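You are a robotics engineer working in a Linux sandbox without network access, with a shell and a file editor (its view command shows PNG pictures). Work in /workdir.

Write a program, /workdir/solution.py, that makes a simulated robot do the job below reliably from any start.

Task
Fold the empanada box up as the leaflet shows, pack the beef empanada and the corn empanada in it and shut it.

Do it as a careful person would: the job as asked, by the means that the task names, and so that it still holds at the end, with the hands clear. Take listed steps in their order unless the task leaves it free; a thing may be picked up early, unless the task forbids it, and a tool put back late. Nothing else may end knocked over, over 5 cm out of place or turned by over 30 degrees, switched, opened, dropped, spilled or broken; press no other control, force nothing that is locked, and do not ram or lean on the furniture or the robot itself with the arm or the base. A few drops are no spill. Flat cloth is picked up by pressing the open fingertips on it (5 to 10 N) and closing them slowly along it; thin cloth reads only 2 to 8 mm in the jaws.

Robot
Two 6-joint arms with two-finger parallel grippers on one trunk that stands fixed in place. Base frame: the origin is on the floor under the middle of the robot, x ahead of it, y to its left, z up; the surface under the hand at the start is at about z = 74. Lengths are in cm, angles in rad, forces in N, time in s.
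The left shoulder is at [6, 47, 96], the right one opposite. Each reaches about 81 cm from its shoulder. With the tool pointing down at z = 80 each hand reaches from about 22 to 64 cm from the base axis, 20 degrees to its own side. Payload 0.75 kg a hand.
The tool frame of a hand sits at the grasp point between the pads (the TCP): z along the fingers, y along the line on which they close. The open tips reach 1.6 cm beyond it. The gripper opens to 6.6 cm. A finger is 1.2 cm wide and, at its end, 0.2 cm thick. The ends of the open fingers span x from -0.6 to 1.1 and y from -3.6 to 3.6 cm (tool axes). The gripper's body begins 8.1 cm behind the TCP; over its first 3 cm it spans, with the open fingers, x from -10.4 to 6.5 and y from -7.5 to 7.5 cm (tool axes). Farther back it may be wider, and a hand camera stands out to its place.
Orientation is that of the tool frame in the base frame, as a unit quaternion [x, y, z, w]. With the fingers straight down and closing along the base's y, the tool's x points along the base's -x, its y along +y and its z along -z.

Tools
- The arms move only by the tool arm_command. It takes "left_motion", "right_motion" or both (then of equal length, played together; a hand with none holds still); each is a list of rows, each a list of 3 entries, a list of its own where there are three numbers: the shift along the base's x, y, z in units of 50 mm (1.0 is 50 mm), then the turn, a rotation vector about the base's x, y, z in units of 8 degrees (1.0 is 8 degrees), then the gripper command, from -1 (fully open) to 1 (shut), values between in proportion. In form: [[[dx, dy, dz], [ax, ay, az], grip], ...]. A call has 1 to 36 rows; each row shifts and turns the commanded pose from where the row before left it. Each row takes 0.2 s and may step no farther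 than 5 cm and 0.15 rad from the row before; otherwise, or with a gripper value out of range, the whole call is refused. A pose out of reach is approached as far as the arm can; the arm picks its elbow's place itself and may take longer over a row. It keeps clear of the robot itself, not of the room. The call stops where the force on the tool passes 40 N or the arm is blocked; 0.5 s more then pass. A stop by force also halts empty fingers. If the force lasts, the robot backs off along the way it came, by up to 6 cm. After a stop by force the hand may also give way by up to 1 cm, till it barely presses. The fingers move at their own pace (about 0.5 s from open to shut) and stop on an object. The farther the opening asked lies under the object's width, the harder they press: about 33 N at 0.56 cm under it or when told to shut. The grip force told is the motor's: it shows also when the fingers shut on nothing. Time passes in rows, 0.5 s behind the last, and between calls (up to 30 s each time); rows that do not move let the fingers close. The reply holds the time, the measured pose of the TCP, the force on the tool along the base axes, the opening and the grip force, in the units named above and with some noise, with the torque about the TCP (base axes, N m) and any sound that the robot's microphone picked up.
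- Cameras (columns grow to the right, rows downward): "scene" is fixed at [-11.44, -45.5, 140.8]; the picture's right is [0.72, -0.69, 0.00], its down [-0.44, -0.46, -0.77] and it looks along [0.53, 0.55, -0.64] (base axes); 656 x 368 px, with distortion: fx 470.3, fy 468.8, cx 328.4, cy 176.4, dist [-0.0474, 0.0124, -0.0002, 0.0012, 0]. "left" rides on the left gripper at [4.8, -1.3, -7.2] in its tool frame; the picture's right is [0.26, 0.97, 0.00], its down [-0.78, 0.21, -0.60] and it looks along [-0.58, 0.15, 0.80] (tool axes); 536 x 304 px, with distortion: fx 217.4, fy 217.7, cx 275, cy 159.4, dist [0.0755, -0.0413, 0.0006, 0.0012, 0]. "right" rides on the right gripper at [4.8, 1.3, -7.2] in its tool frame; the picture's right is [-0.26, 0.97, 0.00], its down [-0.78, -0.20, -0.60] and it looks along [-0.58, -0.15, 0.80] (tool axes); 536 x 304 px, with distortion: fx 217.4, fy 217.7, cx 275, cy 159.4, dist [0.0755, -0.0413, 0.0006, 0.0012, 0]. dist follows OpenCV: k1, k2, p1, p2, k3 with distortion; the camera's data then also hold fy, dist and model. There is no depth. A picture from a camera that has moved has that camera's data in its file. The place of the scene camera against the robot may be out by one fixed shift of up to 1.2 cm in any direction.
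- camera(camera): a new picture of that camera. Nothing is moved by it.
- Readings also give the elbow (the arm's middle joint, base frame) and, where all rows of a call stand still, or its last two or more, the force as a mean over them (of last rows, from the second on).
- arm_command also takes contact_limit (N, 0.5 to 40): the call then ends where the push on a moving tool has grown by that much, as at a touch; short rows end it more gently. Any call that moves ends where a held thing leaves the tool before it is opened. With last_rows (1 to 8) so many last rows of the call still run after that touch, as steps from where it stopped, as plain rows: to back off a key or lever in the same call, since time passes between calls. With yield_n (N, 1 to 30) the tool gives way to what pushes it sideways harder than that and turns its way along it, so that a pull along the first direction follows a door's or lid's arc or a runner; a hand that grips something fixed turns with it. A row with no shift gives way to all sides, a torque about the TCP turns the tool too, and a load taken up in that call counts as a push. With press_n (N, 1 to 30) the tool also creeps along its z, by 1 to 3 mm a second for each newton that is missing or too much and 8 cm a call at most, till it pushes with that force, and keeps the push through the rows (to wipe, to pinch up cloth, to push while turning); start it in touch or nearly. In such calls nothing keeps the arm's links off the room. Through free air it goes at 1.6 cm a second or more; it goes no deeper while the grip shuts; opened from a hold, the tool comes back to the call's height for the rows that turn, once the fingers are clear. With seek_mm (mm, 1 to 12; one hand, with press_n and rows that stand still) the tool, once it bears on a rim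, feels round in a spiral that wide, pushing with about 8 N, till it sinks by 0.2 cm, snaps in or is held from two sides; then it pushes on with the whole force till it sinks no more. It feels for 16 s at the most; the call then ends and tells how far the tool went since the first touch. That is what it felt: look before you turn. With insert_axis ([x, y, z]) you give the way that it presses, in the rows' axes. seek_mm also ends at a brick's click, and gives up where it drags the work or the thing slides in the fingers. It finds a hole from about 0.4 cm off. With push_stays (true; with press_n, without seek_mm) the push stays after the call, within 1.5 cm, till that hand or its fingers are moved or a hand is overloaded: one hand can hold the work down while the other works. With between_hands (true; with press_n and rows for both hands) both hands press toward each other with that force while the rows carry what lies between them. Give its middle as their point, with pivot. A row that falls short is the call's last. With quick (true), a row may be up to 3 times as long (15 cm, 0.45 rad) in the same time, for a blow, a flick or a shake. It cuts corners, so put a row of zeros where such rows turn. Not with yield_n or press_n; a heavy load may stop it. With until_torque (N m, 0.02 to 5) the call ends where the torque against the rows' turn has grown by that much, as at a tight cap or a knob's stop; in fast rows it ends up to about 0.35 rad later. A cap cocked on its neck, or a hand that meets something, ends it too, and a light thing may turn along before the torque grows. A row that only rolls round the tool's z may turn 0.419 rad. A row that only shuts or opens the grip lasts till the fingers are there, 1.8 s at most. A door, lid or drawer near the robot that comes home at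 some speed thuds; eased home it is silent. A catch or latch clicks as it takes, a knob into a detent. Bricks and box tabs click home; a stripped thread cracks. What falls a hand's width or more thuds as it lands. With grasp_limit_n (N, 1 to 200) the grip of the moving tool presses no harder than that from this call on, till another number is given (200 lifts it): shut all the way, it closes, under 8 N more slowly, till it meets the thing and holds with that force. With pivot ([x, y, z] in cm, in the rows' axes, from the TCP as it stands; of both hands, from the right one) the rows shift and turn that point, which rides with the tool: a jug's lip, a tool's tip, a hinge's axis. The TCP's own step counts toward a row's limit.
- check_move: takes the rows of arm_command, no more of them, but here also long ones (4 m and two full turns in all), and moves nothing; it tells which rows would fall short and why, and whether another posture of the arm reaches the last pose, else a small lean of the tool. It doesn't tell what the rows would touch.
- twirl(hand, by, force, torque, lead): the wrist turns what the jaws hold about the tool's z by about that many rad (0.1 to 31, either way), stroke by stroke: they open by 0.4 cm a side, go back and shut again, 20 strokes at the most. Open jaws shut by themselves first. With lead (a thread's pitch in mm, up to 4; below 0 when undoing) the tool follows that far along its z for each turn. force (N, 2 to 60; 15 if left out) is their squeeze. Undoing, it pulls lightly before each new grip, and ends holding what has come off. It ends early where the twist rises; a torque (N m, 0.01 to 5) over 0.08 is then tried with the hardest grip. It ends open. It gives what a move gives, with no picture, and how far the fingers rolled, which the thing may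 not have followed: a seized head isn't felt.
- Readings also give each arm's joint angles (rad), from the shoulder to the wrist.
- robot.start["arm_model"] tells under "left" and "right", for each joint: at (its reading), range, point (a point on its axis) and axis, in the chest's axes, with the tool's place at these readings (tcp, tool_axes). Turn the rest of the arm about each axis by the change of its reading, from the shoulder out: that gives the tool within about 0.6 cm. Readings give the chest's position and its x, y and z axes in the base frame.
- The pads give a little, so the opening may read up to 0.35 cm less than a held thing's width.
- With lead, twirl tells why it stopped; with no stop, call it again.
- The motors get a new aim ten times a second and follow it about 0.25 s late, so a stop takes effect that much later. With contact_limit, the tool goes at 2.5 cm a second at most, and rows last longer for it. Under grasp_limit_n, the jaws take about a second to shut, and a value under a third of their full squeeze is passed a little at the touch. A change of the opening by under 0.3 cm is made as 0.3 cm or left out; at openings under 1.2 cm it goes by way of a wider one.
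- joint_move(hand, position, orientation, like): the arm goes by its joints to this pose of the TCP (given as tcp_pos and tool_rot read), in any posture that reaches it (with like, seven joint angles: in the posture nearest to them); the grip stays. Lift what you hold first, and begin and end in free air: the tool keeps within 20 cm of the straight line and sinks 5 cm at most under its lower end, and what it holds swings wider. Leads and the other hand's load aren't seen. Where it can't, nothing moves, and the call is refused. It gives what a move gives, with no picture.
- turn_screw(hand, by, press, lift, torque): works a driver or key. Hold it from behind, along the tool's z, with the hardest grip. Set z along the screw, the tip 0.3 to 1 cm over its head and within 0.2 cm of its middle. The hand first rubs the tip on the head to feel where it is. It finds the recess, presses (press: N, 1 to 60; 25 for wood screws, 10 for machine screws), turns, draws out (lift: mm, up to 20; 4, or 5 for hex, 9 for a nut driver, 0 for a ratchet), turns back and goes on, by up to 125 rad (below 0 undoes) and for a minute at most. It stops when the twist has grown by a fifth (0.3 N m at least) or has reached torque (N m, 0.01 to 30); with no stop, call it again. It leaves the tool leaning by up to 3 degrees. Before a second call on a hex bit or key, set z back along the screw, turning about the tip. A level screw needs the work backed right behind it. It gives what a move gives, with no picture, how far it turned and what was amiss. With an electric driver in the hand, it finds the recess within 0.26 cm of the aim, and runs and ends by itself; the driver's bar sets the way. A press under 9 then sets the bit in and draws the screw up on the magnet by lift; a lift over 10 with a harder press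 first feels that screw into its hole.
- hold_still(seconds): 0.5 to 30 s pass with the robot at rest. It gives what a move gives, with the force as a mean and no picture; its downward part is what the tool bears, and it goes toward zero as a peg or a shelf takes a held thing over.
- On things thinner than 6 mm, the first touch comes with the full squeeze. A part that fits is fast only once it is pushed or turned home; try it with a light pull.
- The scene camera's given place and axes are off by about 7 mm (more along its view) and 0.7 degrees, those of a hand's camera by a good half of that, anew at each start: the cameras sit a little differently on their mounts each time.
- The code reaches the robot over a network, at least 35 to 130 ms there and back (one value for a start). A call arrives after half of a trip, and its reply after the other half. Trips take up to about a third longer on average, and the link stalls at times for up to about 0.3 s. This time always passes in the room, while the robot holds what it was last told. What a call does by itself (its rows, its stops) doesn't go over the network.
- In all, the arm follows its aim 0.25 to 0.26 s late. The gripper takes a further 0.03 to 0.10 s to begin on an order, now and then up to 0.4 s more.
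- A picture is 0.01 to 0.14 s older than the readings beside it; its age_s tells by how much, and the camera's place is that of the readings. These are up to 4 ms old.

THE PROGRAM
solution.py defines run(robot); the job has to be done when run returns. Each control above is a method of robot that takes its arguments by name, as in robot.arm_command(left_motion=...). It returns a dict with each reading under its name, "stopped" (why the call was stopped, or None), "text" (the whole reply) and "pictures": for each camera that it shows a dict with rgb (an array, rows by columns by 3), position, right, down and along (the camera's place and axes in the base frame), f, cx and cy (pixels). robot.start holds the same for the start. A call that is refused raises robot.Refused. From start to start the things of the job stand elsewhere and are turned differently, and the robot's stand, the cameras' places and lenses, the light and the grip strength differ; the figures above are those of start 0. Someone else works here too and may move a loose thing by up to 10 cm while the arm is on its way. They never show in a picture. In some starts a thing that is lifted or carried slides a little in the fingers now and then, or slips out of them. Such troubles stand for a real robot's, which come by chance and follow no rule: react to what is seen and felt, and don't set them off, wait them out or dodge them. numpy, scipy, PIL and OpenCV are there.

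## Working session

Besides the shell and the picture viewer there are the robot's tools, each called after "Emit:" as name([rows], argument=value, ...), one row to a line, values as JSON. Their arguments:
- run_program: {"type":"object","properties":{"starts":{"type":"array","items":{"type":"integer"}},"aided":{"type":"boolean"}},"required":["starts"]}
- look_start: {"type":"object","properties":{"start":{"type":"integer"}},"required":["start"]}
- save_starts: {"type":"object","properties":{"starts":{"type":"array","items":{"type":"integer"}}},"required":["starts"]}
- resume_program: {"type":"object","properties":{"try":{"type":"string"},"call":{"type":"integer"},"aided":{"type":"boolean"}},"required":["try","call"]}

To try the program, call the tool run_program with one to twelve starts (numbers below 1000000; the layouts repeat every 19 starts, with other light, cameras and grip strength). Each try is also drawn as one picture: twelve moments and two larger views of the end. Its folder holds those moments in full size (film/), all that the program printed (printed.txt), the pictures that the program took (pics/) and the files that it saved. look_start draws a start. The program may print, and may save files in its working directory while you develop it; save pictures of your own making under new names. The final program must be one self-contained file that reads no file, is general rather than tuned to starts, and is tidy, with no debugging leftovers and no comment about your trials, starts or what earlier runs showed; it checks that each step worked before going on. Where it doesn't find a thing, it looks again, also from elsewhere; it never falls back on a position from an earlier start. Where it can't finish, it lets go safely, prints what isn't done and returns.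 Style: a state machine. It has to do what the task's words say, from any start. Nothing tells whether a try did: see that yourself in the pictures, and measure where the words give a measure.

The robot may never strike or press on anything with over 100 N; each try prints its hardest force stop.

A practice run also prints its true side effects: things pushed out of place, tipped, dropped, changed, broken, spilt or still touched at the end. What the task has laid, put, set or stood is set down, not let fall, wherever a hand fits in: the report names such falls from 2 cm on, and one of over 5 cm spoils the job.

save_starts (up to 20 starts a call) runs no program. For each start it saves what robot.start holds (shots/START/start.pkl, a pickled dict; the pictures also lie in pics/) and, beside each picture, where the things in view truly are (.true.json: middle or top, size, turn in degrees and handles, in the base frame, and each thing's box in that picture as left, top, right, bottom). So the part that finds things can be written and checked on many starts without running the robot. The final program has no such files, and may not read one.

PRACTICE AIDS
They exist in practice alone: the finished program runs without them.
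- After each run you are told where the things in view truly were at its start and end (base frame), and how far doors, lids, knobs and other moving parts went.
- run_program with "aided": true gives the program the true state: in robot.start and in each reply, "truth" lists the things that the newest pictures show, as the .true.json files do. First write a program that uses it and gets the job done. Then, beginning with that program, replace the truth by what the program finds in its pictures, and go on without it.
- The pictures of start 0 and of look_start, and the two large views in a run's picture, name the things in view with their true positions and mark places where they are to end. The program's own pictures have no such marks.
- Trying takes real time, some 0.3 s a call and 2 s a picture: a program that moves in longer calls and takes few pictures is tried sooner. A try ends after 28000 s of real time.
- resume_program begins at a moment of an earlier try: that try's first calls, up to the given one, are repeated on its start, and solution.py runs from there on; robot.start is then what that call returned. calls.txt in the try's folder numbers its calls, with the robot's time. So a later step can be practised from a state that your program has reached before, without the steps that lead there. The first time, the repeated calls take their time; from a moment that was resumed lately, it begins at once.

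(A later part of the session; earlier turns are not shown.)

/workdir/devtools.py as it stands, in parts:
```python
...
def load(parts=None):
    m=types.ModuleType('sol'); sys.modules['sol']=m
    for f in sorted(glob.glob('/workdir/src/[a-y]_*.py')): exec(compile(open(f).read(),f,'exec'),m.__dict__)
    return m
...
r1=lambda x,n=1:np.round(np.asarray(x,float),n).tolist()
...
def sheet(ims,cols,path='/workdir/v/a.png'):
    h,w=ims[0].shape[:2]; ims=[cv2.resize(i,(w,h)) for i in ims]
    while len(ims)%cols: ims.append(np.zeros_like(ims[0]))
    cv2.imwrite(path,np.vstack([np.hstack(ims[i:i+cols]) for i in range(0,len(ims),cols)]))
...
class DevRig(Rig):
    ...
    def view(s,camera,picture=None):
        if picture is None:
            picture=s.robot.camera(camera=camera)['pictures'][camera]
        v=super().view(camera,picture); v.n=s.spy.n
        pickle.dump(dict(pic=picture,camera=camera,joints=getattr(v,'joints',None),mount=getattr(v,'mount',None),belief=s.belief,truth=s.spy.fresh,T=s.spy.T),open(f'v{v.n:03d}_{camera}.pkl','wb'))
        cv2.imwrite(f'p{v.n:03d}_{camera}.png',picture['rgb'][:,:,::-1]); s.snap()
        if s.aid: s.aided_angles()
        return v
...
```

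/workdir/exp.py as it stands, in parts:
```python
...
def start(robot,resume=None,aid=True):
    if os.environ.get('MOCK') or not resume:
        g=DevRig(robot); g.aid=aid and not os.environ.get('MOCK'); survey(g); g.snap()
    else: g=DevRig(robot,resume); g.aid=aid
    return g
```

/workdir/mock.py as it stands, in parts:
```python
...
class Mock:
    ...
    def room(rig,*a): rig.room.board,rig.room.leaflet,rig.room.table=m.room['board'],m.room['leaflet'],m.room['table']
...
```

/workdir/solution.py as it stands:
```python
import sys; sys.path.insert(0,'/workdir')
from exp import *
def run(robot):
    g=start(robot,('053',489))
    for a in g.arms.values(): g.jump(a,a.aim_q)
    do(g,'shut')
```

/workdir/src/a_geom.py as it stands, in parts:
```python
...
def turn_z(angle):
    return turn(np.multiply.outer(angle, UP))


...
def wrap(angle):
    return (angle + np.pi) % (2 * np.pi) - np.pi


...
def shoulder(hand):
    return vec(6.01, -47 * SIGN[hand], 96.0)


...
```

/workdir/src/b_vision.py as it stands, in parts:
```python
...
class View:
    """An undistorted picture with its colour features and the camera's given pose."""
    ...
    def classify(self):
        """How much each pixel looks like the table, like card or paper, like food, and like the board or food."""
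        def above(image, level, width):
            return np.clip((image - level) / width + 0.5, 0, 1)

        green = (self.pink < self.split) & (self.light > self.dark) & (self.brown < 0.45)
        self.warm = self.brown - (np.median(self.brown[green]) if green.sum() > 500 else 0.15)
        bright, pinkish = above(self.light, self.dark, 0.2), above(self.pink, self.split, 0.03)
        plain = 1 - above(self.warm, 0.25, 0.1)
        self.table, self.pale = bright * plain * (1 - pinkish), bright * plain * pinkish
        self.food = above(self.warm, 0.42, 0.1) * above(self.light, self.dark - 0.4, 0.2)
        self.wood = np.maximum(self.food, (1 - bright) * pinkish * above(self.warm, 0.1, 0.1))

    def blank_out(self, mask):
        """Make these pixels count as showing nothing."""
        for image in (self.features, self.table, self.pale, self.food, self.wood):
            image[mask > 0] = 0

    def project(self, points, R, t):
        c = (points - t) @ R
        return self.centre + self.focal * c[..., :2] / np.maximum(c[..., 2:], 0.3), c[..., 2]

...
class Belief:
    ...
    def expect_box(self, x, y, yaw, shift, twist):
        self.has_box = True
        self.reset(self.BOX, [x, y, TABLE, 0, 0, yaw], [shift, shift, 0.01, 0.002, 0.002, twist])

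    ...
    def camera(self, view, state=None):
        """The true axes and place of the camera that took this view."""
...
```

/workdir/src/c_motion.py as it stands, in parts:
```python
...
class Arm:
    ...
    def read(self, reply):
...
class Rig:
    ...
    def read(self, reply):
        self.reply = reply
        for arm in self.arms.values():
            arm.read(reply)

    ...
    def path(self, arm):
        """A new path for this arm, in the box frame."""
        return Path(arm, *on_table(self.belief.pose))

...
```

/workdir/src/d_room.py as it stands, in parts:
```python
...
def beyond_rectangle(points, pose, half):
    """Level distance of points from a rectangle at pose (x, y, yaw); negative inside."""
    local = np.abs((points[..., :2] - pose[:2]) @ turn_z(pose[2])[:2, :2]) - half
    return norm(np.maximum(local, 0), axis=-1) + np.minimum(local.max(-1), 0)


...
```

```bash
cd /workdir && cat src/g_look.py
```

```text
# ---------------------------------------------------------------- finding things

def pose_grid(centre, spans, steps):
    axes = [c + step * np.arange(-int(span / step), int(span / step) + 1) for c, span, step in zip(centre, spans, steps)]
    return np.stack(np.meshgrid(*axes, indexing='ij'), -1)


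def placed(poses, points):
    """Points of a thing's own frame in the base frame, for each of its poses (x, y, yaw) on the table."""
    c, s = np.cos(poses[..., 2:]), np.sin(poses[..., 2:])
    x, y, z = points.T
    return np.stack([poses[..., :1] + c * x - s * y, poses[..., 1:2] + s * x + c * y, TABLE + z + 0 * c], -1)


def ring(half, count=9):
    """Points along the four sides of a rectangle."""
    shares = np.linspace(-1, 1, count)
    return vec([[x * half[0], y * half[1], 0] for s in (1, -1) for k in shares for x, y in ((s, k), (k, s))])


def locate(belief, views, inside, outside, material, centre, spans):
    """The pose at which the points `inside` show a thing's material and those `outside` the table, and a score."""
    def scores(poses, blur):
        total = 0
        for view in views:
            own = getattr(view, material)
            for points, image in ((inside, own - view.table), (outside, view.table - own)):
                pixels, depth = view.project(placed(poses, points), *belief.camera(view))
                values = view.sample(cv2.GaussianBlur(image, (0, 0), blur), pixels)
                total = total + (np.nan_to_num(values) * (depth > 3)).mean(1) / 2
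        return total

    steps = vec(2, 2, 0.1)
    for blur in (4, 2, 1):
        poses = pose_grid(centre, spans, steps).reshape(-1, 3)
        found = np.concatenate([scores(part, blur) for part in np.array_split(poses, 1 + len(poses) // 8000)])
        centre, spans, steps = poses[found.argmax()], 1.4 * steps, steps / 3
    return centre, found.max()


def locate_box(belief, view, centre, spans):
    frames, eye = panel_frames(belief.angles), belief.camera(view)[1]
    inside = card_points(belief.angles)[0][len(EDGE_POINT[::2]):][::3]
    rim = (apply(frames[0][EDGE_PANEL], EDGE_POINT) + frames[1][EDGE_PANEL])[::3] * [1, 1, 0]
    outside = np.concatenate([rim + 1.6 * way for way in (EX, -EX, EY, -EY)])
    origin, axes = on_table(centre)
    for above in (outside + 40 * UP, np.tile((eye - origin) @ axes, (len(outside), 1))):
        covered = [first_panel(frames, a, (p - a)[None])[0][0] >= 0 for a, p in zip(above, outside)]
        outside = outside[~np.array(covered)]
    return locate(belief, [view], inside, outside[::len(outside) // 70 + 1], 'pale', centre, spans)


def locate_board(belief, views, centre=(42, -18, 0), spans=(22, 30, 1.6)):
    inside = np.concatenate([ring(BOARD_HALF - 0.8, 6), ring(BOARD_HALF - 3.5, 3)]) + 0.8 * UP
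    return locate(belief, views, inside, ring(BOARD_HALF + 1.5, 7), 'wood', centre, spans)


def locate_leaflet(belief, views, centre=(62, 15, 0), spans=(18, 36, 0.8)):
    up = unit(vec(LEAFLET_DEEP, 0, LEAFLET_HIGH))
    foot = np.outer(np.linspace(-1, 1, 13), EY) * (LEAFLET_HALF - 1)
    ends = vec([s * (LEAFLET_HALF - 1) * EY + k * up for s in (1, -1) for k in (2, 4, 6, 9)])
    inside = np.concatenate([foot + 1.0 * up, ends, foot[::3] + 12 * up, foot[::3] + 24 * up])
    return locate(belief, views, inside, np.concatenate([foot - 1.2 * EX, ends * [1, 1.12, 1]]), 'pale', centre, spans)


def locate_table(belief, views):
    """The convex outline of the table top, as far as it shows."""
    cells = pose_grid((45, 15), (35, 75), (1, 1))
    points = np.concatenate([cells, np.full(cells.shape[:2] + (1,), TABLE)], -1)
    green = np.zeros(cells.shape[:2], np.uint8)
    for view in views:
        pixels, depth = view.project(points, *belief.camera(view))
        shown = (np.nan_to_num(view.sample(view.table, pixels)) > 0.7) & (depth > 3)
        green |= cv2.morphologyEx(shown.astype(np.uint8), cv2.MORPH_OPEN, np.ones((3, 3)))
    count, labels, stats, _ = cv2.connectedComponentsWithStats(green)
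    large = np.flatnonzero(stats[1:, cv2.CC_STAT_AREA] > 0.2 * stats[1:, cv2.CC_STAT_AREA].max(initial=0)) + 1
    if len(large) == 0:
        return None
    return cv2.convexHull(cells[np.isin(labels, large)].astype(np.float32))[:, 0].astype(float)


def match_box(belief, view, guess=None):
    """Fit the box model to a view, from the believed pose or from a guess; absorbs a good fit and tells so."""
    R, t, jacobian, before = belief.prediction(view)
    start = None
    if guess is not None:
        (axes, eye), (origin, turned) = belief.camera(view), on_table(guess)
        start = np.concatenate([(eye - origin) @ turned - t, rotvec(turned.T @ axes @ R.T), np.zeros(COUNT)])
    fit = fit_box(view, R, t, belief.angles, before, start)
    if fit is None:
        return False
    change, after, view.marks = fit
    matched, shown = view.marks.matched.sum(), (~view.marks.hidden).sum()
    good = matched >= max(20, 0.6 * shown) and change @ np.linalg.solve(before, change) < 60
    if good:
        belief.absorb(jacobian, before, change, after)
    return good


# ---------------------------------------------------------------- looking

CAMERA_PLACE, CAMERA_AIM = vec(4.8, 0, -7.2), unit(vec(-0.68, 0, 0.73))
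PARKED = {'left': vec(27, 42, 100), 'right': vec(27, -38, 100)}


def park(rig, arm):
    rig.travel(arm, PARKED[arm.hand], tool_axes(-UP, turn_z(SIGN[arm.hand] * 0.4) @ EY))


def viewpoints(rig, arm, target, distances=(27, 34)):
    """Reachable tool poses from which a hand's camera sees a point well, with their joint angles."""
    poses = []
    for heading in rad(np.arange(0, 360, 20)):
        toward = turn_z(heading) @ EX
        for lean in (-30, -15, 0, 15):
            R = tool_axes(leaning(toward, lean), np.cross(UP, toward))
            poses += [(target - R @ (CAMERA_PLACE + distance * CAMERA_AIM), R) for distance in distances]
    p, R = (vec([pose[k] for pose in poses]) for k in (0, 1))
    q = rig.belief.joints(arm.hand, p, R, sag=False)
    clear = (rig.room.clearance(hand_balls(p, R, OPEN)) - RADII).min(1)
    good = (joint_margin(q) > 0.1) & (clear > 4) & (np.abs(q[:, 3]) < 1.3) & (q[:, 4] > 0.5) & (p[:, 2] > TABLE + 11)
    return p[good], R[good], q[good]


def look_with(rig, arm):
    view = rig.view(arm.hand)
    if not arm.mounted and arm.opening > OPEN - 0.1:
        arm.mounted = rig.belief.calibrate_mount(view)
    return view


def find_box(rig, views, centre, spans):
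    """Search the views for the box round a pose; tells whether the model then fitted one of them."""
    belief, guesses = rig.belief, []
    halves = [vec(0, 0, 0), vec(0, 0, np.pi)] if spans[2] > 1.5 else [ZERO]
    for view in views:
        guesses += [(*locate_box(belief, view, centre + half, spans), view) for half in halves]
    for pose, _, view in sorted(guesses, key=lambda guess: -guess[1]):
        trial = copy.deepcopy(belief)
        trial.expect_box(*pose, 3, 0.12)
        if match_box(trial, view) and view.marks.matched.sum() > 45:
            belief.take_over(trial)
            return True
    return False


def calibrate(rig, arm, count):
    """Look at the box in several different postures, which tells the arm's errors; returns the views."""
    origin, axes = on_table(rig.belief.pose)
    middle = origin + 6 * axes[:, 1]
    nearer = middle + 9 * axes[:, 1] * np.sign((shoulder(arm.hand) - middle) @ axes[:, 1])
    p, R, q = (np.concatenate(part) for part in zip(viewpoints(rig, arm, middle), viewpoints(rig, arm, nearer)))
    views, tried = [], [arm.q]
    while len(views) < count and len(tried) <= count + 3 and len(q):
        k = cdist(q * [1, 1, 1, 1.5, 1.5, 0.6], vec(tried) * [1, 1, 1, 1.5, 1.5, 0.6]).min(1).argmax()
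        tried.append(q[k])
        try:
            rig.travel(arm, p[k], R[k])
        except Trouble:
            continue
        view = look_with(rig, arm)
        if match_box(rig.belief, view) or match_box(
                rig.belief, view, locate_box(rig.belief, view, rig.belief.pose, (7, 7, 0.25))[0]):
            views.append(view)
    park(rig, arm)
    return views


def map_room(rig, views):
    board, board_score = locate_board(rig.belief, views)
    leaflet, leaflet_score = locate_leaflet(rig.belief, views)
    rig.room.board = board if board_score > 0.5 else None
    rig.room.leaflet = leaflet if leaflet_score > 0.5 else None
    rig.room.table = locate_table(rig.belief, views)


def survey(rig):
    views = [rig.view(camera, picture) for camera, picture in rig.robot.start['pictures'].items()]
    for view in views:
        if view.camera in rig.arms:
            rig.arms[view.camera].mounted = rig.belief.calibrate_mount(view)
    for arm in rig.arms.values():
        rig.jump(arm, inverse(arm.hand, PARKED[arm.hand], tool_axes(-UP, turn_z(SIGN[arm.hand] * 0.4) @ EY)))
    views.append(rig.view('scene'))
    if not find_box(rig, [view for view in views if view.camera != 'right'], vec(40, 20, 0), (20, 28, np.pi / 2)):
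        raise Trouble('the box was not found')
    for view in views:
        if not hasattr(view, 'marks'):
            match_box(rig.belief, view)
    map_room(rig, views)
    views += calibrate(rig, rig.left, 4) + calibrate(rig, rig.right, 4)
    map_room(rig, views)


class Moved(Trouble):
    """The box is not where it was."""


def check_box(rig, arm):
    """Refine the box's pose with a hand's camera just before that hand touches it."""
    before = rig.belief.pose
    rig.belief.loosen_box(0.4, 0.02)
    view = look_with(rig, arm)
    if not match_box(rig.belief, view) and (~view.marks.hidden).sum() > 30:
        raise Moved('the box is not where it was')
    if norm((rig.belief.pose - before) * [1, 1, 15]) > 2.0:
        raise Moved('the box has shifted')


def observe(rig, about=ZERO):
    """Look at the box from above, round a point of its frame, and bring the belief up to date."""
    rig.belief.loosen_box(0.8, 0.04)
    origin, axes = on_table(rig.belief.pose)
    arm = rig.left
    p, R, q = viewpoints(rig, arm, origin + axes @ about, (27,))
    k = (norm(q - arm.q, axis=1) / 6 + R[:, 2] @ CAMERA_AIM).argmin()
    rig.travel(arm, p[k], R[k])
    view = look_with(rig, arm)
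    if not match_box(rig.belief, view) and not find_box(rig, [view], rig.belief.pose, (14, 14, 0.7)):
        raise Trouble('the box was not found')
```

```bash
cd /workdir && cat > /tmp/e1.py <<'EOF'
import sys; sys.path.insert(0,'/workdir')
from devtools import *
import json
ims=[]
for n in (0,1,3,6,10,13):
    st=pickle.load(open(f'shots/{n}/start.pkl','rb'))
    for cam in ('scene','right'):
        v=View(st['pictures'][cam]); tr=json.load(open(glob.glob(f'shots/{n}/pics/*{cam}.true.json')[0]))
        things=tr if isinstance(tr,list) else tr.get('things',tr)
        if n==0 and cam=='scene': print([t for t in things if 'box' not in t['name']])
        b=[t for t in things if t['name']=='serving board']
        if not b: ims.append(np.zeros((200,400,3),np.uint8)); continue
        uv,_=v.project(vec(b[0]['centre']),v.R,v.t); u,w=np.clip(uv.round().astype(int),[70,50],v.size.astype(int)-[70,50])
        a=v.rgb[w-50:w+50,u-70:u+70,::-1].astype(np.uint8); f=(np.dstack([v.food,v.wood,v.table])*255).astype(np.uint8)[w-50:w+50,u-70:u+70]
        ims.append(cv2.resize(np.hstack([a,f]),(560,200),interpolation=cv2.INTER_CUBIC))
ims=[cv2.resize(i,(560,200)) for i in ims]
sheet(ims,2)
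EOF
python3 /tmp/e1.py
```

```text
[{'name': 'beef empanada', 'centre': [34.4, -21.6, 76.1], 'size': [9.4, 4.4, 2.5], 'yaw': 32.0, 'tilt': 0, 'foot_top_z': [74.8, 77.3], 'box': [403, 261, 436, 311]}, {'name': 'corn empanada', 'centre': [38.7, -30.7, 76.1], 'size': [9.4, 4.4, 2.5], 'yaw': 17.0, 'tilt': 0, 'foot_top_z': [74.8, 77.3], 'box': [462, 281, 497, 330]}, {'name': 'serving board', 'centre': [36.5, -26.1, 74.4], 'size': [15.0, 21.0, 0.8], 'yaw': 25.0, 'tilt': 0, 'foot_top_z': [74.0, 74.8], 'box': [375, 247, 499, 350]}]
```

View /workdir/v/a.png

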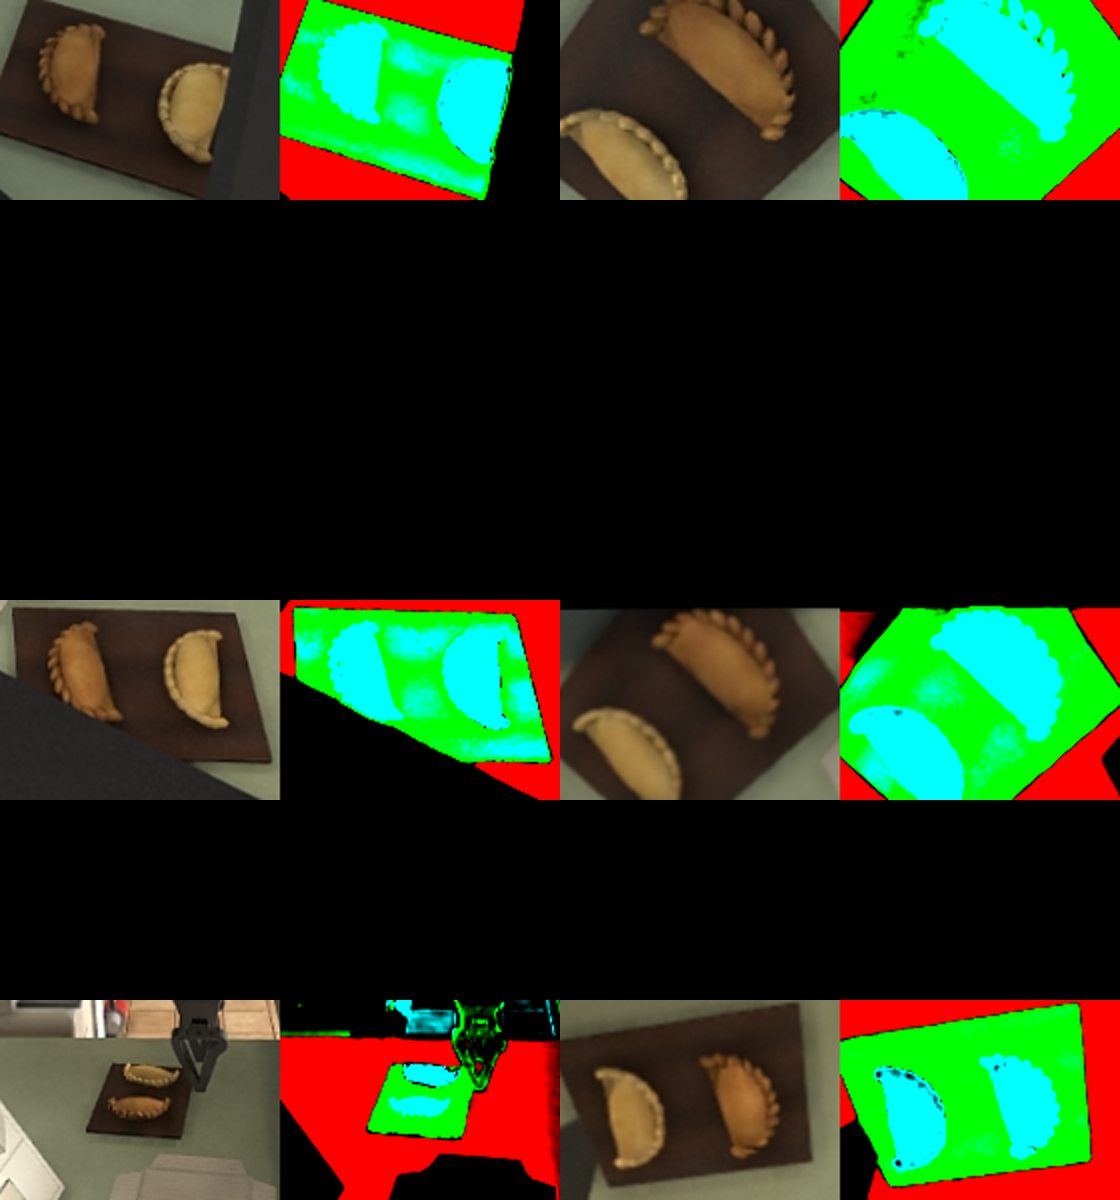

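```bash
cd /workdir && cat > /tmp/e2.py <<'EOF'
import sys; sys.path.insert(0,'/workdir')
from devtools import *
import json
for n in range(19):
    T={}
    for f in glob.glob(f'shots/{n}/pics/*.true.json'):
        tr=json.load(open(f)); things=tr if isinstance(tr,list) else tr.get('things',tr)
        T.update({t['name']:t for t in things if 'box' not in t['name']})
    o=''
    for k,t in sorted(T.items()):
        c=vec(t['centre']); d=c[:2]-shoulder('right')[:2]
        o+=f" {k.split()[0][:4]} {c[0]:.0f},{c[1]:.0f} y{t['yaw']:.0f}"+(f" r{norm(d):.0f} a{abs(deg(wrap(2*(rad(t['yaw'])-np.arctan2(d[1],d[0]))))/2):.0f} {t['size']}" if 'emp' in k else '')+' |'
    print(n,o)
EOF
python3 /tmp/e2.py; cat mock.py
```

```text
0  beef 34,-22 y32 r38 a10 [9.4, 4.4, 2.5] | corn 39,-31 y17 r37 a10 [9.4, 4.4, 2.5] | serv 36,-26 y25 |
1  beef 50,-16 y-113 r54 a32 [9.4, 4.4, 2.5] | corn 41,-11 y-128 r50 a7 [9.4, 4.4, 2.5] |
2  beef 36,-26 y108 r37 a73 [9.4, 4.4, 2.5] | corn 46,-24 y93 r46 a63 [9.4, 4.4, 2.5] |
3  beef 48,-9 y-108 r57 a30 [9.4, 4.4, 2.5] | corn 39,-5 y-123 r54 a5 [9.4, 4.4, 2.5] |
4  beef 45,-14 y-31 r51 a71 [9.4, 4.4, 2.5] | corn 38,-22 y-46 r41 a84 [9.4, 4.4, 2.5] | serv 42,-18 y-38 |
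5  beef 48,-14 y26 r54 a12 [9.4, 4.4, 2.5] | corn 52,-24 y11 r51 a16 [9.4, 4.4, 2.5] | serv 50,-19 y19 |
6  beef 26,-6 y36 r45 a28 [9.4, 4.4, 2.5] | corn 30,-15 y21 r40 a32 [9.4, 4.4, 2.5] | serv 28,-10 y29 |
7  beef 34,-17 y-12 r41 a58 [9.4, 4.4, 2.5] | corn 31,-27 y-27 r32 a66 [9.4, 4.4, 2.5] | serv 33,-22 y-19 |
8  beef 41,-30 y-97 r39 a57 [9.4, 4.4, 2.5] | corn 31,-28 y-112 r32 a30 [9.4, 4.4, 2.5] | serv 36,-29 y-104 |
9  beef 48,-20 y9 r51 a24 [9.4, 4.4, 2.5] | corn 49,-30 y-6 r46 a28 [9.4, 4.4, 2.5] | serv 49,-24 y2 |
10  beef 58,-11 y-62 r64 a84 [9.4, 4.4, 2.5] | corn 49,-15 y-77 r54 a66 [9.4, 4.4, 2.5] |
11  beef 36,-14 y6 r45 a42 [9.4, 4.4, 2.5] | corn 36,-24 y-9 r38 a47 [9.4, 4.4, 2.5] | serv 36,-19 y-1 |
12  beef 32,-32 y-178 r30 a29 [9.4, 4.4, 2.5] | corn 33,-22 y167 r37 a57 [9.4, 4.4, 2.5] | serv 32,-27 y175 |
13  beef 43,-20 y0 r46 a37 [9.4, 4.4, 2.5] | corn 42,-30 y-15 r40 a41 [9.4, 4.4, 2.5] | serv 42,-25 y-7 |
14  beef 35,-21 y57 r39 a15 [9.4, 4.4, 2.5] | corn 42,-28 y42 r41 a14 [9.4, 4.4, 2.5] | serv 39,-25 y50 |
15  beef 52,-19 y-90 r53 a59 [9.4, 4.4, 2.5] | corn 42,-18 y-105 r46 a36 [9.4, 4.4, 2.5] | serv 47,-19 y-97 |
16  beef 31,-34 y169 r28 a38 [9.4, 4.4, 2.5] | corn 34,-25 y154 r36 a64 [9.4, 4.4, 2.5] | serv 32,-30 y162 |
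17  beef 46,-11 y83 r54 a41 [9.4, 4.4, 2.5] | corn 56,-13 y68 r60 a34 [9.4, 4.4, 2.5] |
18  beef 33,-27 y78 r33 a41 [9.4, 4.4, 2.5] | corn 42,-30 y63 r40 a38 [9.4, 4.4, 2.5] | serv 37,-28 y71 |
"kinematic stand-in for the robot with perfect seeing, to test planning: python3 mock.py START..."
import sys,os,runpy,copy,traceback; sys.path.insert(0,'/workdir')
from devtools import *
import devtools,vis0; os.environ['MOCK']='1'
class Mock:
    class Refused(Exception): pass
    def __init__(s,i):
        s.start=pickle.load(open(f'/workdir/shots/{i}/start.pkl','rb')); s.th={t['name']:t for t in vis0.startthings(i)}; s.room=pickle.load(open(f'/workdir/v/room{i}.pkl','rb'))
        s.start['truth']=[]; s.r={k:v for k,v in s.start.items() if k!='pictures'}; s.r['text']=''
        s.c={h:(vec(s.r[h+'_tcp_pos']),Rotation.from_quat(s.r[h+'_tool_rot']).as_matrix()) for h in SIGN}; s.rows=0; s.calls=0; s.pics=0; s.lim=200
    def reply(s):
        s.calls+=1
        for h,(p,R) in s.c.items():
            s.r[h+'_tcp_pos']=p.tolist(); s.r[h+'_tool_rot']=Rotation.from_matrix(R).as_quat().tolist(); s.r[h+'_joint angles']=np.insert(inverse(h,p,R),2,0).tolist()
        return dict(s.r)
    def arm_command(s,**k):
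        s.lim=k.get('grasp_limit_n',s.lim)
        for h in SIGN:
            rows=k.get(h+'_motion') or []; assert len(rows)<=36
            for d,w,g in rows:
                assert norm(d)<=1 and norm(w)*rad(8)<=0.15 and -1<=g<=1,(d,w,g)
                s.c[h]=(s.c[h][0]+5*vec(d),turn(vec(w)*rad(8))@s.c[h][1]); s.r[h+'_opening']=max(0.3 if s.lim>10 else 4.2,3.3*(1-g)); s.rows+=1
        return s.reply()
    def hold_still(s,seconds): return s.reply()
    def joint_move(s,hand,position,orientation,like): s.c[hand]=(vec(position),Rotation.from_quat(orientation).as_matrix()); return s.reply()
    def camera(s,camera): s.pics+=1; return dict(s.reply(),pictures={camera:None})
def patch(m):
    def view(s,camera,picture=None):
        if picture is None: s.robot.camera(camera=camera)
        return types.SimpleNamespace(camera=camera,n=0)
    def find(rig,*a): rig.belief.expect_box(*m.room['box'],1,.1); return True
    def room(rig,*a): rig.room.board,rig.room.leaflet,rig.room.table=m.room['board'],m.room['leaflet'],m.room['table']
    DevRig.view=view; Rig.hide_hands=lambda *a:0; DevRig.snap=lambda s:0; devtools.hook=lambda g:0; S.match_box=lambda *a:True; S.find_box=find; S.map_room=room; Belief.calibrate_mount=lambda *a:True
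    if os.path.exists('/workdir/mock_extra.py'): exec(open('/workdir/mock_extra.py').read(),globals(),dict(m=m))
if __name__=='__main__':
  for i in sys.argv[1:]:
    os.makedirs(f'/tmp/mock/{i}',exist_ok=True); os.chdir(f'/tmp/mock/{i}'); m=Mock(int(i)); patch(m); t=time.time()
    try: runpy.run_path(os.environ.get('SOL','/workdir/solution.py'))['run'](m); r='ok'
    except Trouble as e: r=f'TROUBLE {e} '+' '.join(f.name for f in traceback.extract_tb(e.__traceback__)[2:])
    L=open('log.txt').read().split('\n')
    print(i,r,f'{m.rows*0.2:.0f}s {m.calls}c {m.pics}p cpu{time.time()-t:.0f}',' '.join('M' if l[:4]=='MOVE' else re.search(r' (\d\.\d)\d (.)',l).expand(r'\2\1') for l in L if l[:4] in('MOVE','JOB ')),flush=True)
```

```bash
cd /workdir && python3 - <<'EOF'
import re
s=open('src/b_vision.py').read()
old=s[s.index("        green = (self.pink < self.split)"):s.index("    def blank_out")]
new='''        green = (self.pink < self.split) & (self.light > self.dark) & (self.brown < 0.45)
        cast, level = np.median(self.features[green], 0)[:0:-1] if green.sum() > 500 else (0.15, self.dark + 0.6)
        warm = self.brown - cast
        bright, pinkish = above(self.light, self.dark, 0.2), above(self.pink, self.split, 0.03)
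        plain = 1 - above(warm, 0.25, 0.1)
        self.table, self.pale = bright * plain * (1 - pinkish), bright * plain * pinkish
        golden = above(warm, 0.36, 0.1)
        self.food = golden * above((self.rgb[..., 0] + 6) * (1 - np.exp(-warm)) / np.exp(level), 0.42, 0.1)
        self.wood = np.maximum(golden * above(self.light, self.dark - 0.4, 0.2), (1 - bright) * pinkish * above(warm, 0.1, 0.1))

'''
s=s.replace(old,new); open('src/b_vision.py','w').write(s)
EOF
grep -n "warm" src/*.py | grep -v b_vision
cat > src/i_pack.py <<'EOF'


# ---------------------------------------------------------------- packing

PASTRY_HALF, PASTRY_WAIST = vec(4.7, 2.2), 1.1
BOARD_TOP, FLOOR_TOP = 0.8, 2 * HALF


def support(rig, pose):
    """How high above the table a thing rests there."""
    if in_tray(rig, pose):
        return FLOOR_TOP
    return BOARD_TOP * (rig.room.board is not None and beyond_rectangle(pose, rig.room.board, BOARD_HALF) < 0)


def in_tray(rig, pose):
    return beyond_rectangle(pose, rig.belief.pose, vec(8.0, 7.5)) < 0


def find_pastries(rig, view):
    """Poses (x, y, yaw) of the empanadas that a view shows whole."""
    R, eye = rig.belief.camera(view)
    mask = cv2.morphologyEx((view.food > 0.5).astype(np.uint8), cv2.MORPH_OPEN, np.ones((3, 3)))
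    found = []
    for contour in cv2.findContours(mask, cv2.RETR_EXTERNAL, cv2.CHAIN_APPROX_NONE)[0]:
        rays, height = view.rays(contour[:, 0], R), BOARD_TOP
        if len(rays) < 30 or rays[:, 2].max() > -0.2:
            continue
        for _ in range(2):
            rim = (eye + rays * (TABLE + height + PASTRY_WAIST - eye[2]) / rays[:, 2:])[:, :2]
            moments = cv2.moments(cv2.convexHull(rim.astype(np.float32)))
            yaw = 0.5 * np.arctan2(2 * moments['mu11'], moments['mu20'] - moments['mu02'])
            axes = turn_z(yaw)[:2, :2]
            low, high = (rim @ axes).min(0), (rim @ axes).max(0)
            pose = vec(*axes @ (low + high) / 2, yaw)
            height = support(rig, pose)
        found.append((pose, high - low, moments['m00']))
    return found
EOF
cat > /tmp/e3.py <<'EOF'
import sys; sys.path.insert(0,'/workdir')
from devtools import *
import json
ims=[]
for n in range(19):
    st=pickle.load(open(f'shots/{n}/start.pkl','rb')); T={}
    for f in glob.glob(f'shots/{n}/pics/*.true.json'):
        tr=json.load(open(f)); T.update({t['name']:t for t in (tr if isinstance(tr,list) else tr['things']) if t['name'][:4] in('beef','corn')})
    g=Rig(types.SimpleNamespace(start=st)); room=pickle.load(open(f'v/room{n}.pkl','rb')); g.room.board=room['board']; g.belief.expect_box(*room['box'],1,.1)
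    o=''
    for cam in ('scene','right'):
        v=g.view(cam,st['pictures'][cam])
        for pose,size,area in find_pastries(g,v):
            t=min(T.values(),key=lambda t:norm(vec(t['centre'][:2])-pose[:2])); e=(pose[:2]-t['centre'][:2])@turn_z(rad(t['yaw']))[:2,:2]
            if norm(e)<5 or (6<size[0]<13 and 3<size[1]<8): o+=f" {cam[0]}{t['name'][0]} e{r1(e)} {deg(wrap(2*(pose[2]-rad(t['yaw']))))/2:.0f} s{r1(size)} a{area:.0f}|".replace(', ',',')
    print(n,o)
EOF
python3 /tmp/e3.py
```

```text
0  sc e[-0.2,1.3] 4 s[9.5,4.6] a35| sb e[0.2,1.3] 1 s[9.6,4.8] a36| sb e[132.2,39.5] 62 s[7.6,5.3] a23| rc e[0.5,-1.0] -5 s[8.6,4.8] a32| rb e[0.1,-1.0] -1 s[8.7,4.5] a29|
1  sc e[-0.7,1.5] 0 s[9.4,4.3] a33| sb e[-0.2,1.6] -2 s[9.7,4.3] a36| rb e[-2.0,-0.6] 7 s[9.3,5.0] a39| rc e[-1.1,-0.5] 8 s[9.4,4.7] a36|
2  sb e[1.9,-1.7] -2 s[8.6,3.8] a26| sc e[4.4,-0.1] -33 s[5.5,2.4] a9| sc e[97.5,-10.4] -55 s[9.3,5.7] a42| rc e[1.1,1.3] -2 s[9.5,4.8] a35| rb e[1.5,0.6] -1 s[8.4,3.4] a22|
3  sc e[-1.4,0.1] 20 s[7.8,5.1] a27| sb e[-0.9,0.0] 8 s[9.3,5.2] a37| rb e[-1.8,-2.3] 1 s[9.4,4.6] a36| rc e[-1.2,-2.3] 3 s[9.3,4.8] a35|
4  sc e[1.8,0.9] -4 s[7.5,4.0] a24| sb e[1.6,0.7] -2 s[8.8,5.0] a35| rb e[-4.3,-0.7] -2 s[8.8,4.7] a33| rc e[14.3,-30.5] -80 s[6.3,6.0] a25| rc e[-3.8,-1.3] -3 s[8.3,4.5] a30| rc e[6.5,-31.8] -79 s[9.3,6.3] a35|
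5  sb e[73.2,80.3] 79 s[6.3,3.9] a15| sb e[0.7,0.2] 6 s[6.3,4.6] a22| sc e[-30.9,-17.9] -83 s[7.6,3.3] a19| sc e[-16.2,-62.6] 78 s[8.9,5.0] a35| rc e[-3.6,-1.2] -16 s[7.2,4.3] a23| rb e[-4.0,-0.6] -0 s[8.9,4.4] a32|
6  sc e[2.0,0.5] 1 s[9.7,4.8] a38| sb e[2.1,0.4] 1 s[9.6,4.7] a36| rc e[-0.0,-2.1] -4 s[9.9,5.2] a41| rb e[-0.1,-1.6] -1 s[10.0,5.1] a40|
7  sb e[1.5,-3.7] 1 s[6.8,4.1] a21|
8  sb e[0.2,1.7] -1 s[9.3,4.5] a35| sc e[-0.2,1.4] 1 s[8.9,3.5] a25| rb e[-0.9,0.5] 2 s[9.6,4.3] a35|
9  sc e[-1.3,-1.0] 2 s[8.6,4.4] a30| sb e[-1.6,-0.8] 2 s[8.4,4.6] a30| rc e[2.7,0.2] -18 s[8.2,3.9] a24| rb e[0.6,-0.3] 4 s[9.6,5.0] a38|
10  sb e[2.2,-1.6] -3 s[9.9,4.7] a34| sc e[2.8,-1.4] -5 s[9.4,4.4] a32|
11  sb e[30.4,134.2] 8 s[11.9,5.2] a37| sb e[43.2,139.4] 73 s[8.8,5.8] a35| sb e[-94.9,71.4] -17 s[9.3,7.1] a46| sb e[-42.7,91.1] -88 s[8.5,4.8] a26| sb e[43.9,122.2] -88 s[8.9,3.6] a23| sc e[-114.0,-63.2] 15 s[9.8,6.5] a54| sc e[-1.0,0.6] 0 s[8.1,4.6] a27| sb e[148.8,35.4] -27 s[12.6,3.7] a32| sc e[-0.5,-62.4] -62 s[12.4,5.2] a48| sc e[6.8,-95.5] 88 s[10.8,7.9] a57| rc e[6.0,-30.6] -86 s[6.0,5.7] a28| rc e[1.1,-37.4] -32 s[6.4,3.4] a15| rc e[1.7,-0.2] 37 s[7.1,4.7] a20| rb e[2.7,-0.2] 1 s[9.7,4.9] a38| rc e[-2.3,-24.9] 9 s[6.2,5.9] a34| rc e[-7.1,-28.5] -70 s[12.8,4.3] a36| rc e[-9.9,-19.0] -48 s[6.4,3.2] a13|
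12  sc e[-0.1,1.9] -8 s[7.9,4.5] a27| sb e[-0.5,2.8] 10 s[4.9,3.2] a12| rb e[0.9,36.0] -52 s[6.3,3.2] a14| rb e[6.5,19.8] 29 s[7.1,5.2] a24| rb e[2.2,-2.4] 1 s[9.1,4.3] a31| rc e[2.3,-1.4] 7 s[9.1,4.4] a31|
13  sb e[-0.7,-1.1] -1 s[8.0,4.1] a27| sc e[0.3,-1.0] -1 s[7.5,4.7] a26| sc e[-133.2,-105.3] 19 s[9.6,4.3] a31| rc e[0.7,-0.8] 2 s[9.6,4.8] a37| rb e[0.3,-0.7] -1 s[10.1,5.2] a41|
14  sb e[-2.1,-0.4] 6 s[8.2,4.5] a27| sc e[-3.4,-1.1] 61 s[5.2,4.1] a16| rc e[0.0,-0.2] 2 s[9.5,5.0] a37| rb e[0.2,0.1] -3 s[9.3,4.7] a35|
15  sc e[1.7,2.4] 9 s[8.8,4.9] a30| sb e[2.5,2.0] 4 s[9.0,4.3] a32| rb e[-1.2,-3.2] -4 s[9.6,5.0] a39| rc e[40.0,1.7] -5 s[6.9,6.0] a32| rc e[-0.6,-2.7] -2 s[9.4,4.8] a36|
16  sb e[-3.4,1.7] 2 s[8.6,3.6] a25| sc e[-3.7,0.6] 0 s[8.6,3.7] a24| rc e[-1.6,-1.6] -17 s[4.7,3.6] a12| rb e[-2.4,-2.2] 40 s[5.4,3.9] a12|
17  sc e[-0.6,-1.4] -3 s[7.2,3.4] a20| sb e[-0.9,-0.9] -2 s[8.8,4.3] a28| sb e[93.3,113.8] 28 s[9.2,6.2] a39| rc e[0.3,-0.9] 5 s[8.2,4.3] a27| rb e[-0.4,-0.3] 1 s[9.5,4.8] a34|
18  sb e[-29.0,108.9] -39 s[12.3,4.0] a33| sc e[-1.9,-0.9] 10 s[8.3,4.4] a26| sb e[-95.4,122.0] -69 s[8.7,4.3] a27| rc e[-1.1,-0.1] 4 s[9.6,5.0] a38| rb e[3.4,-1.1] 86 s[1.9,0.8] a1| rb e[-1.2,-0.1] 3 s[8.5,3.6] a27|
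```

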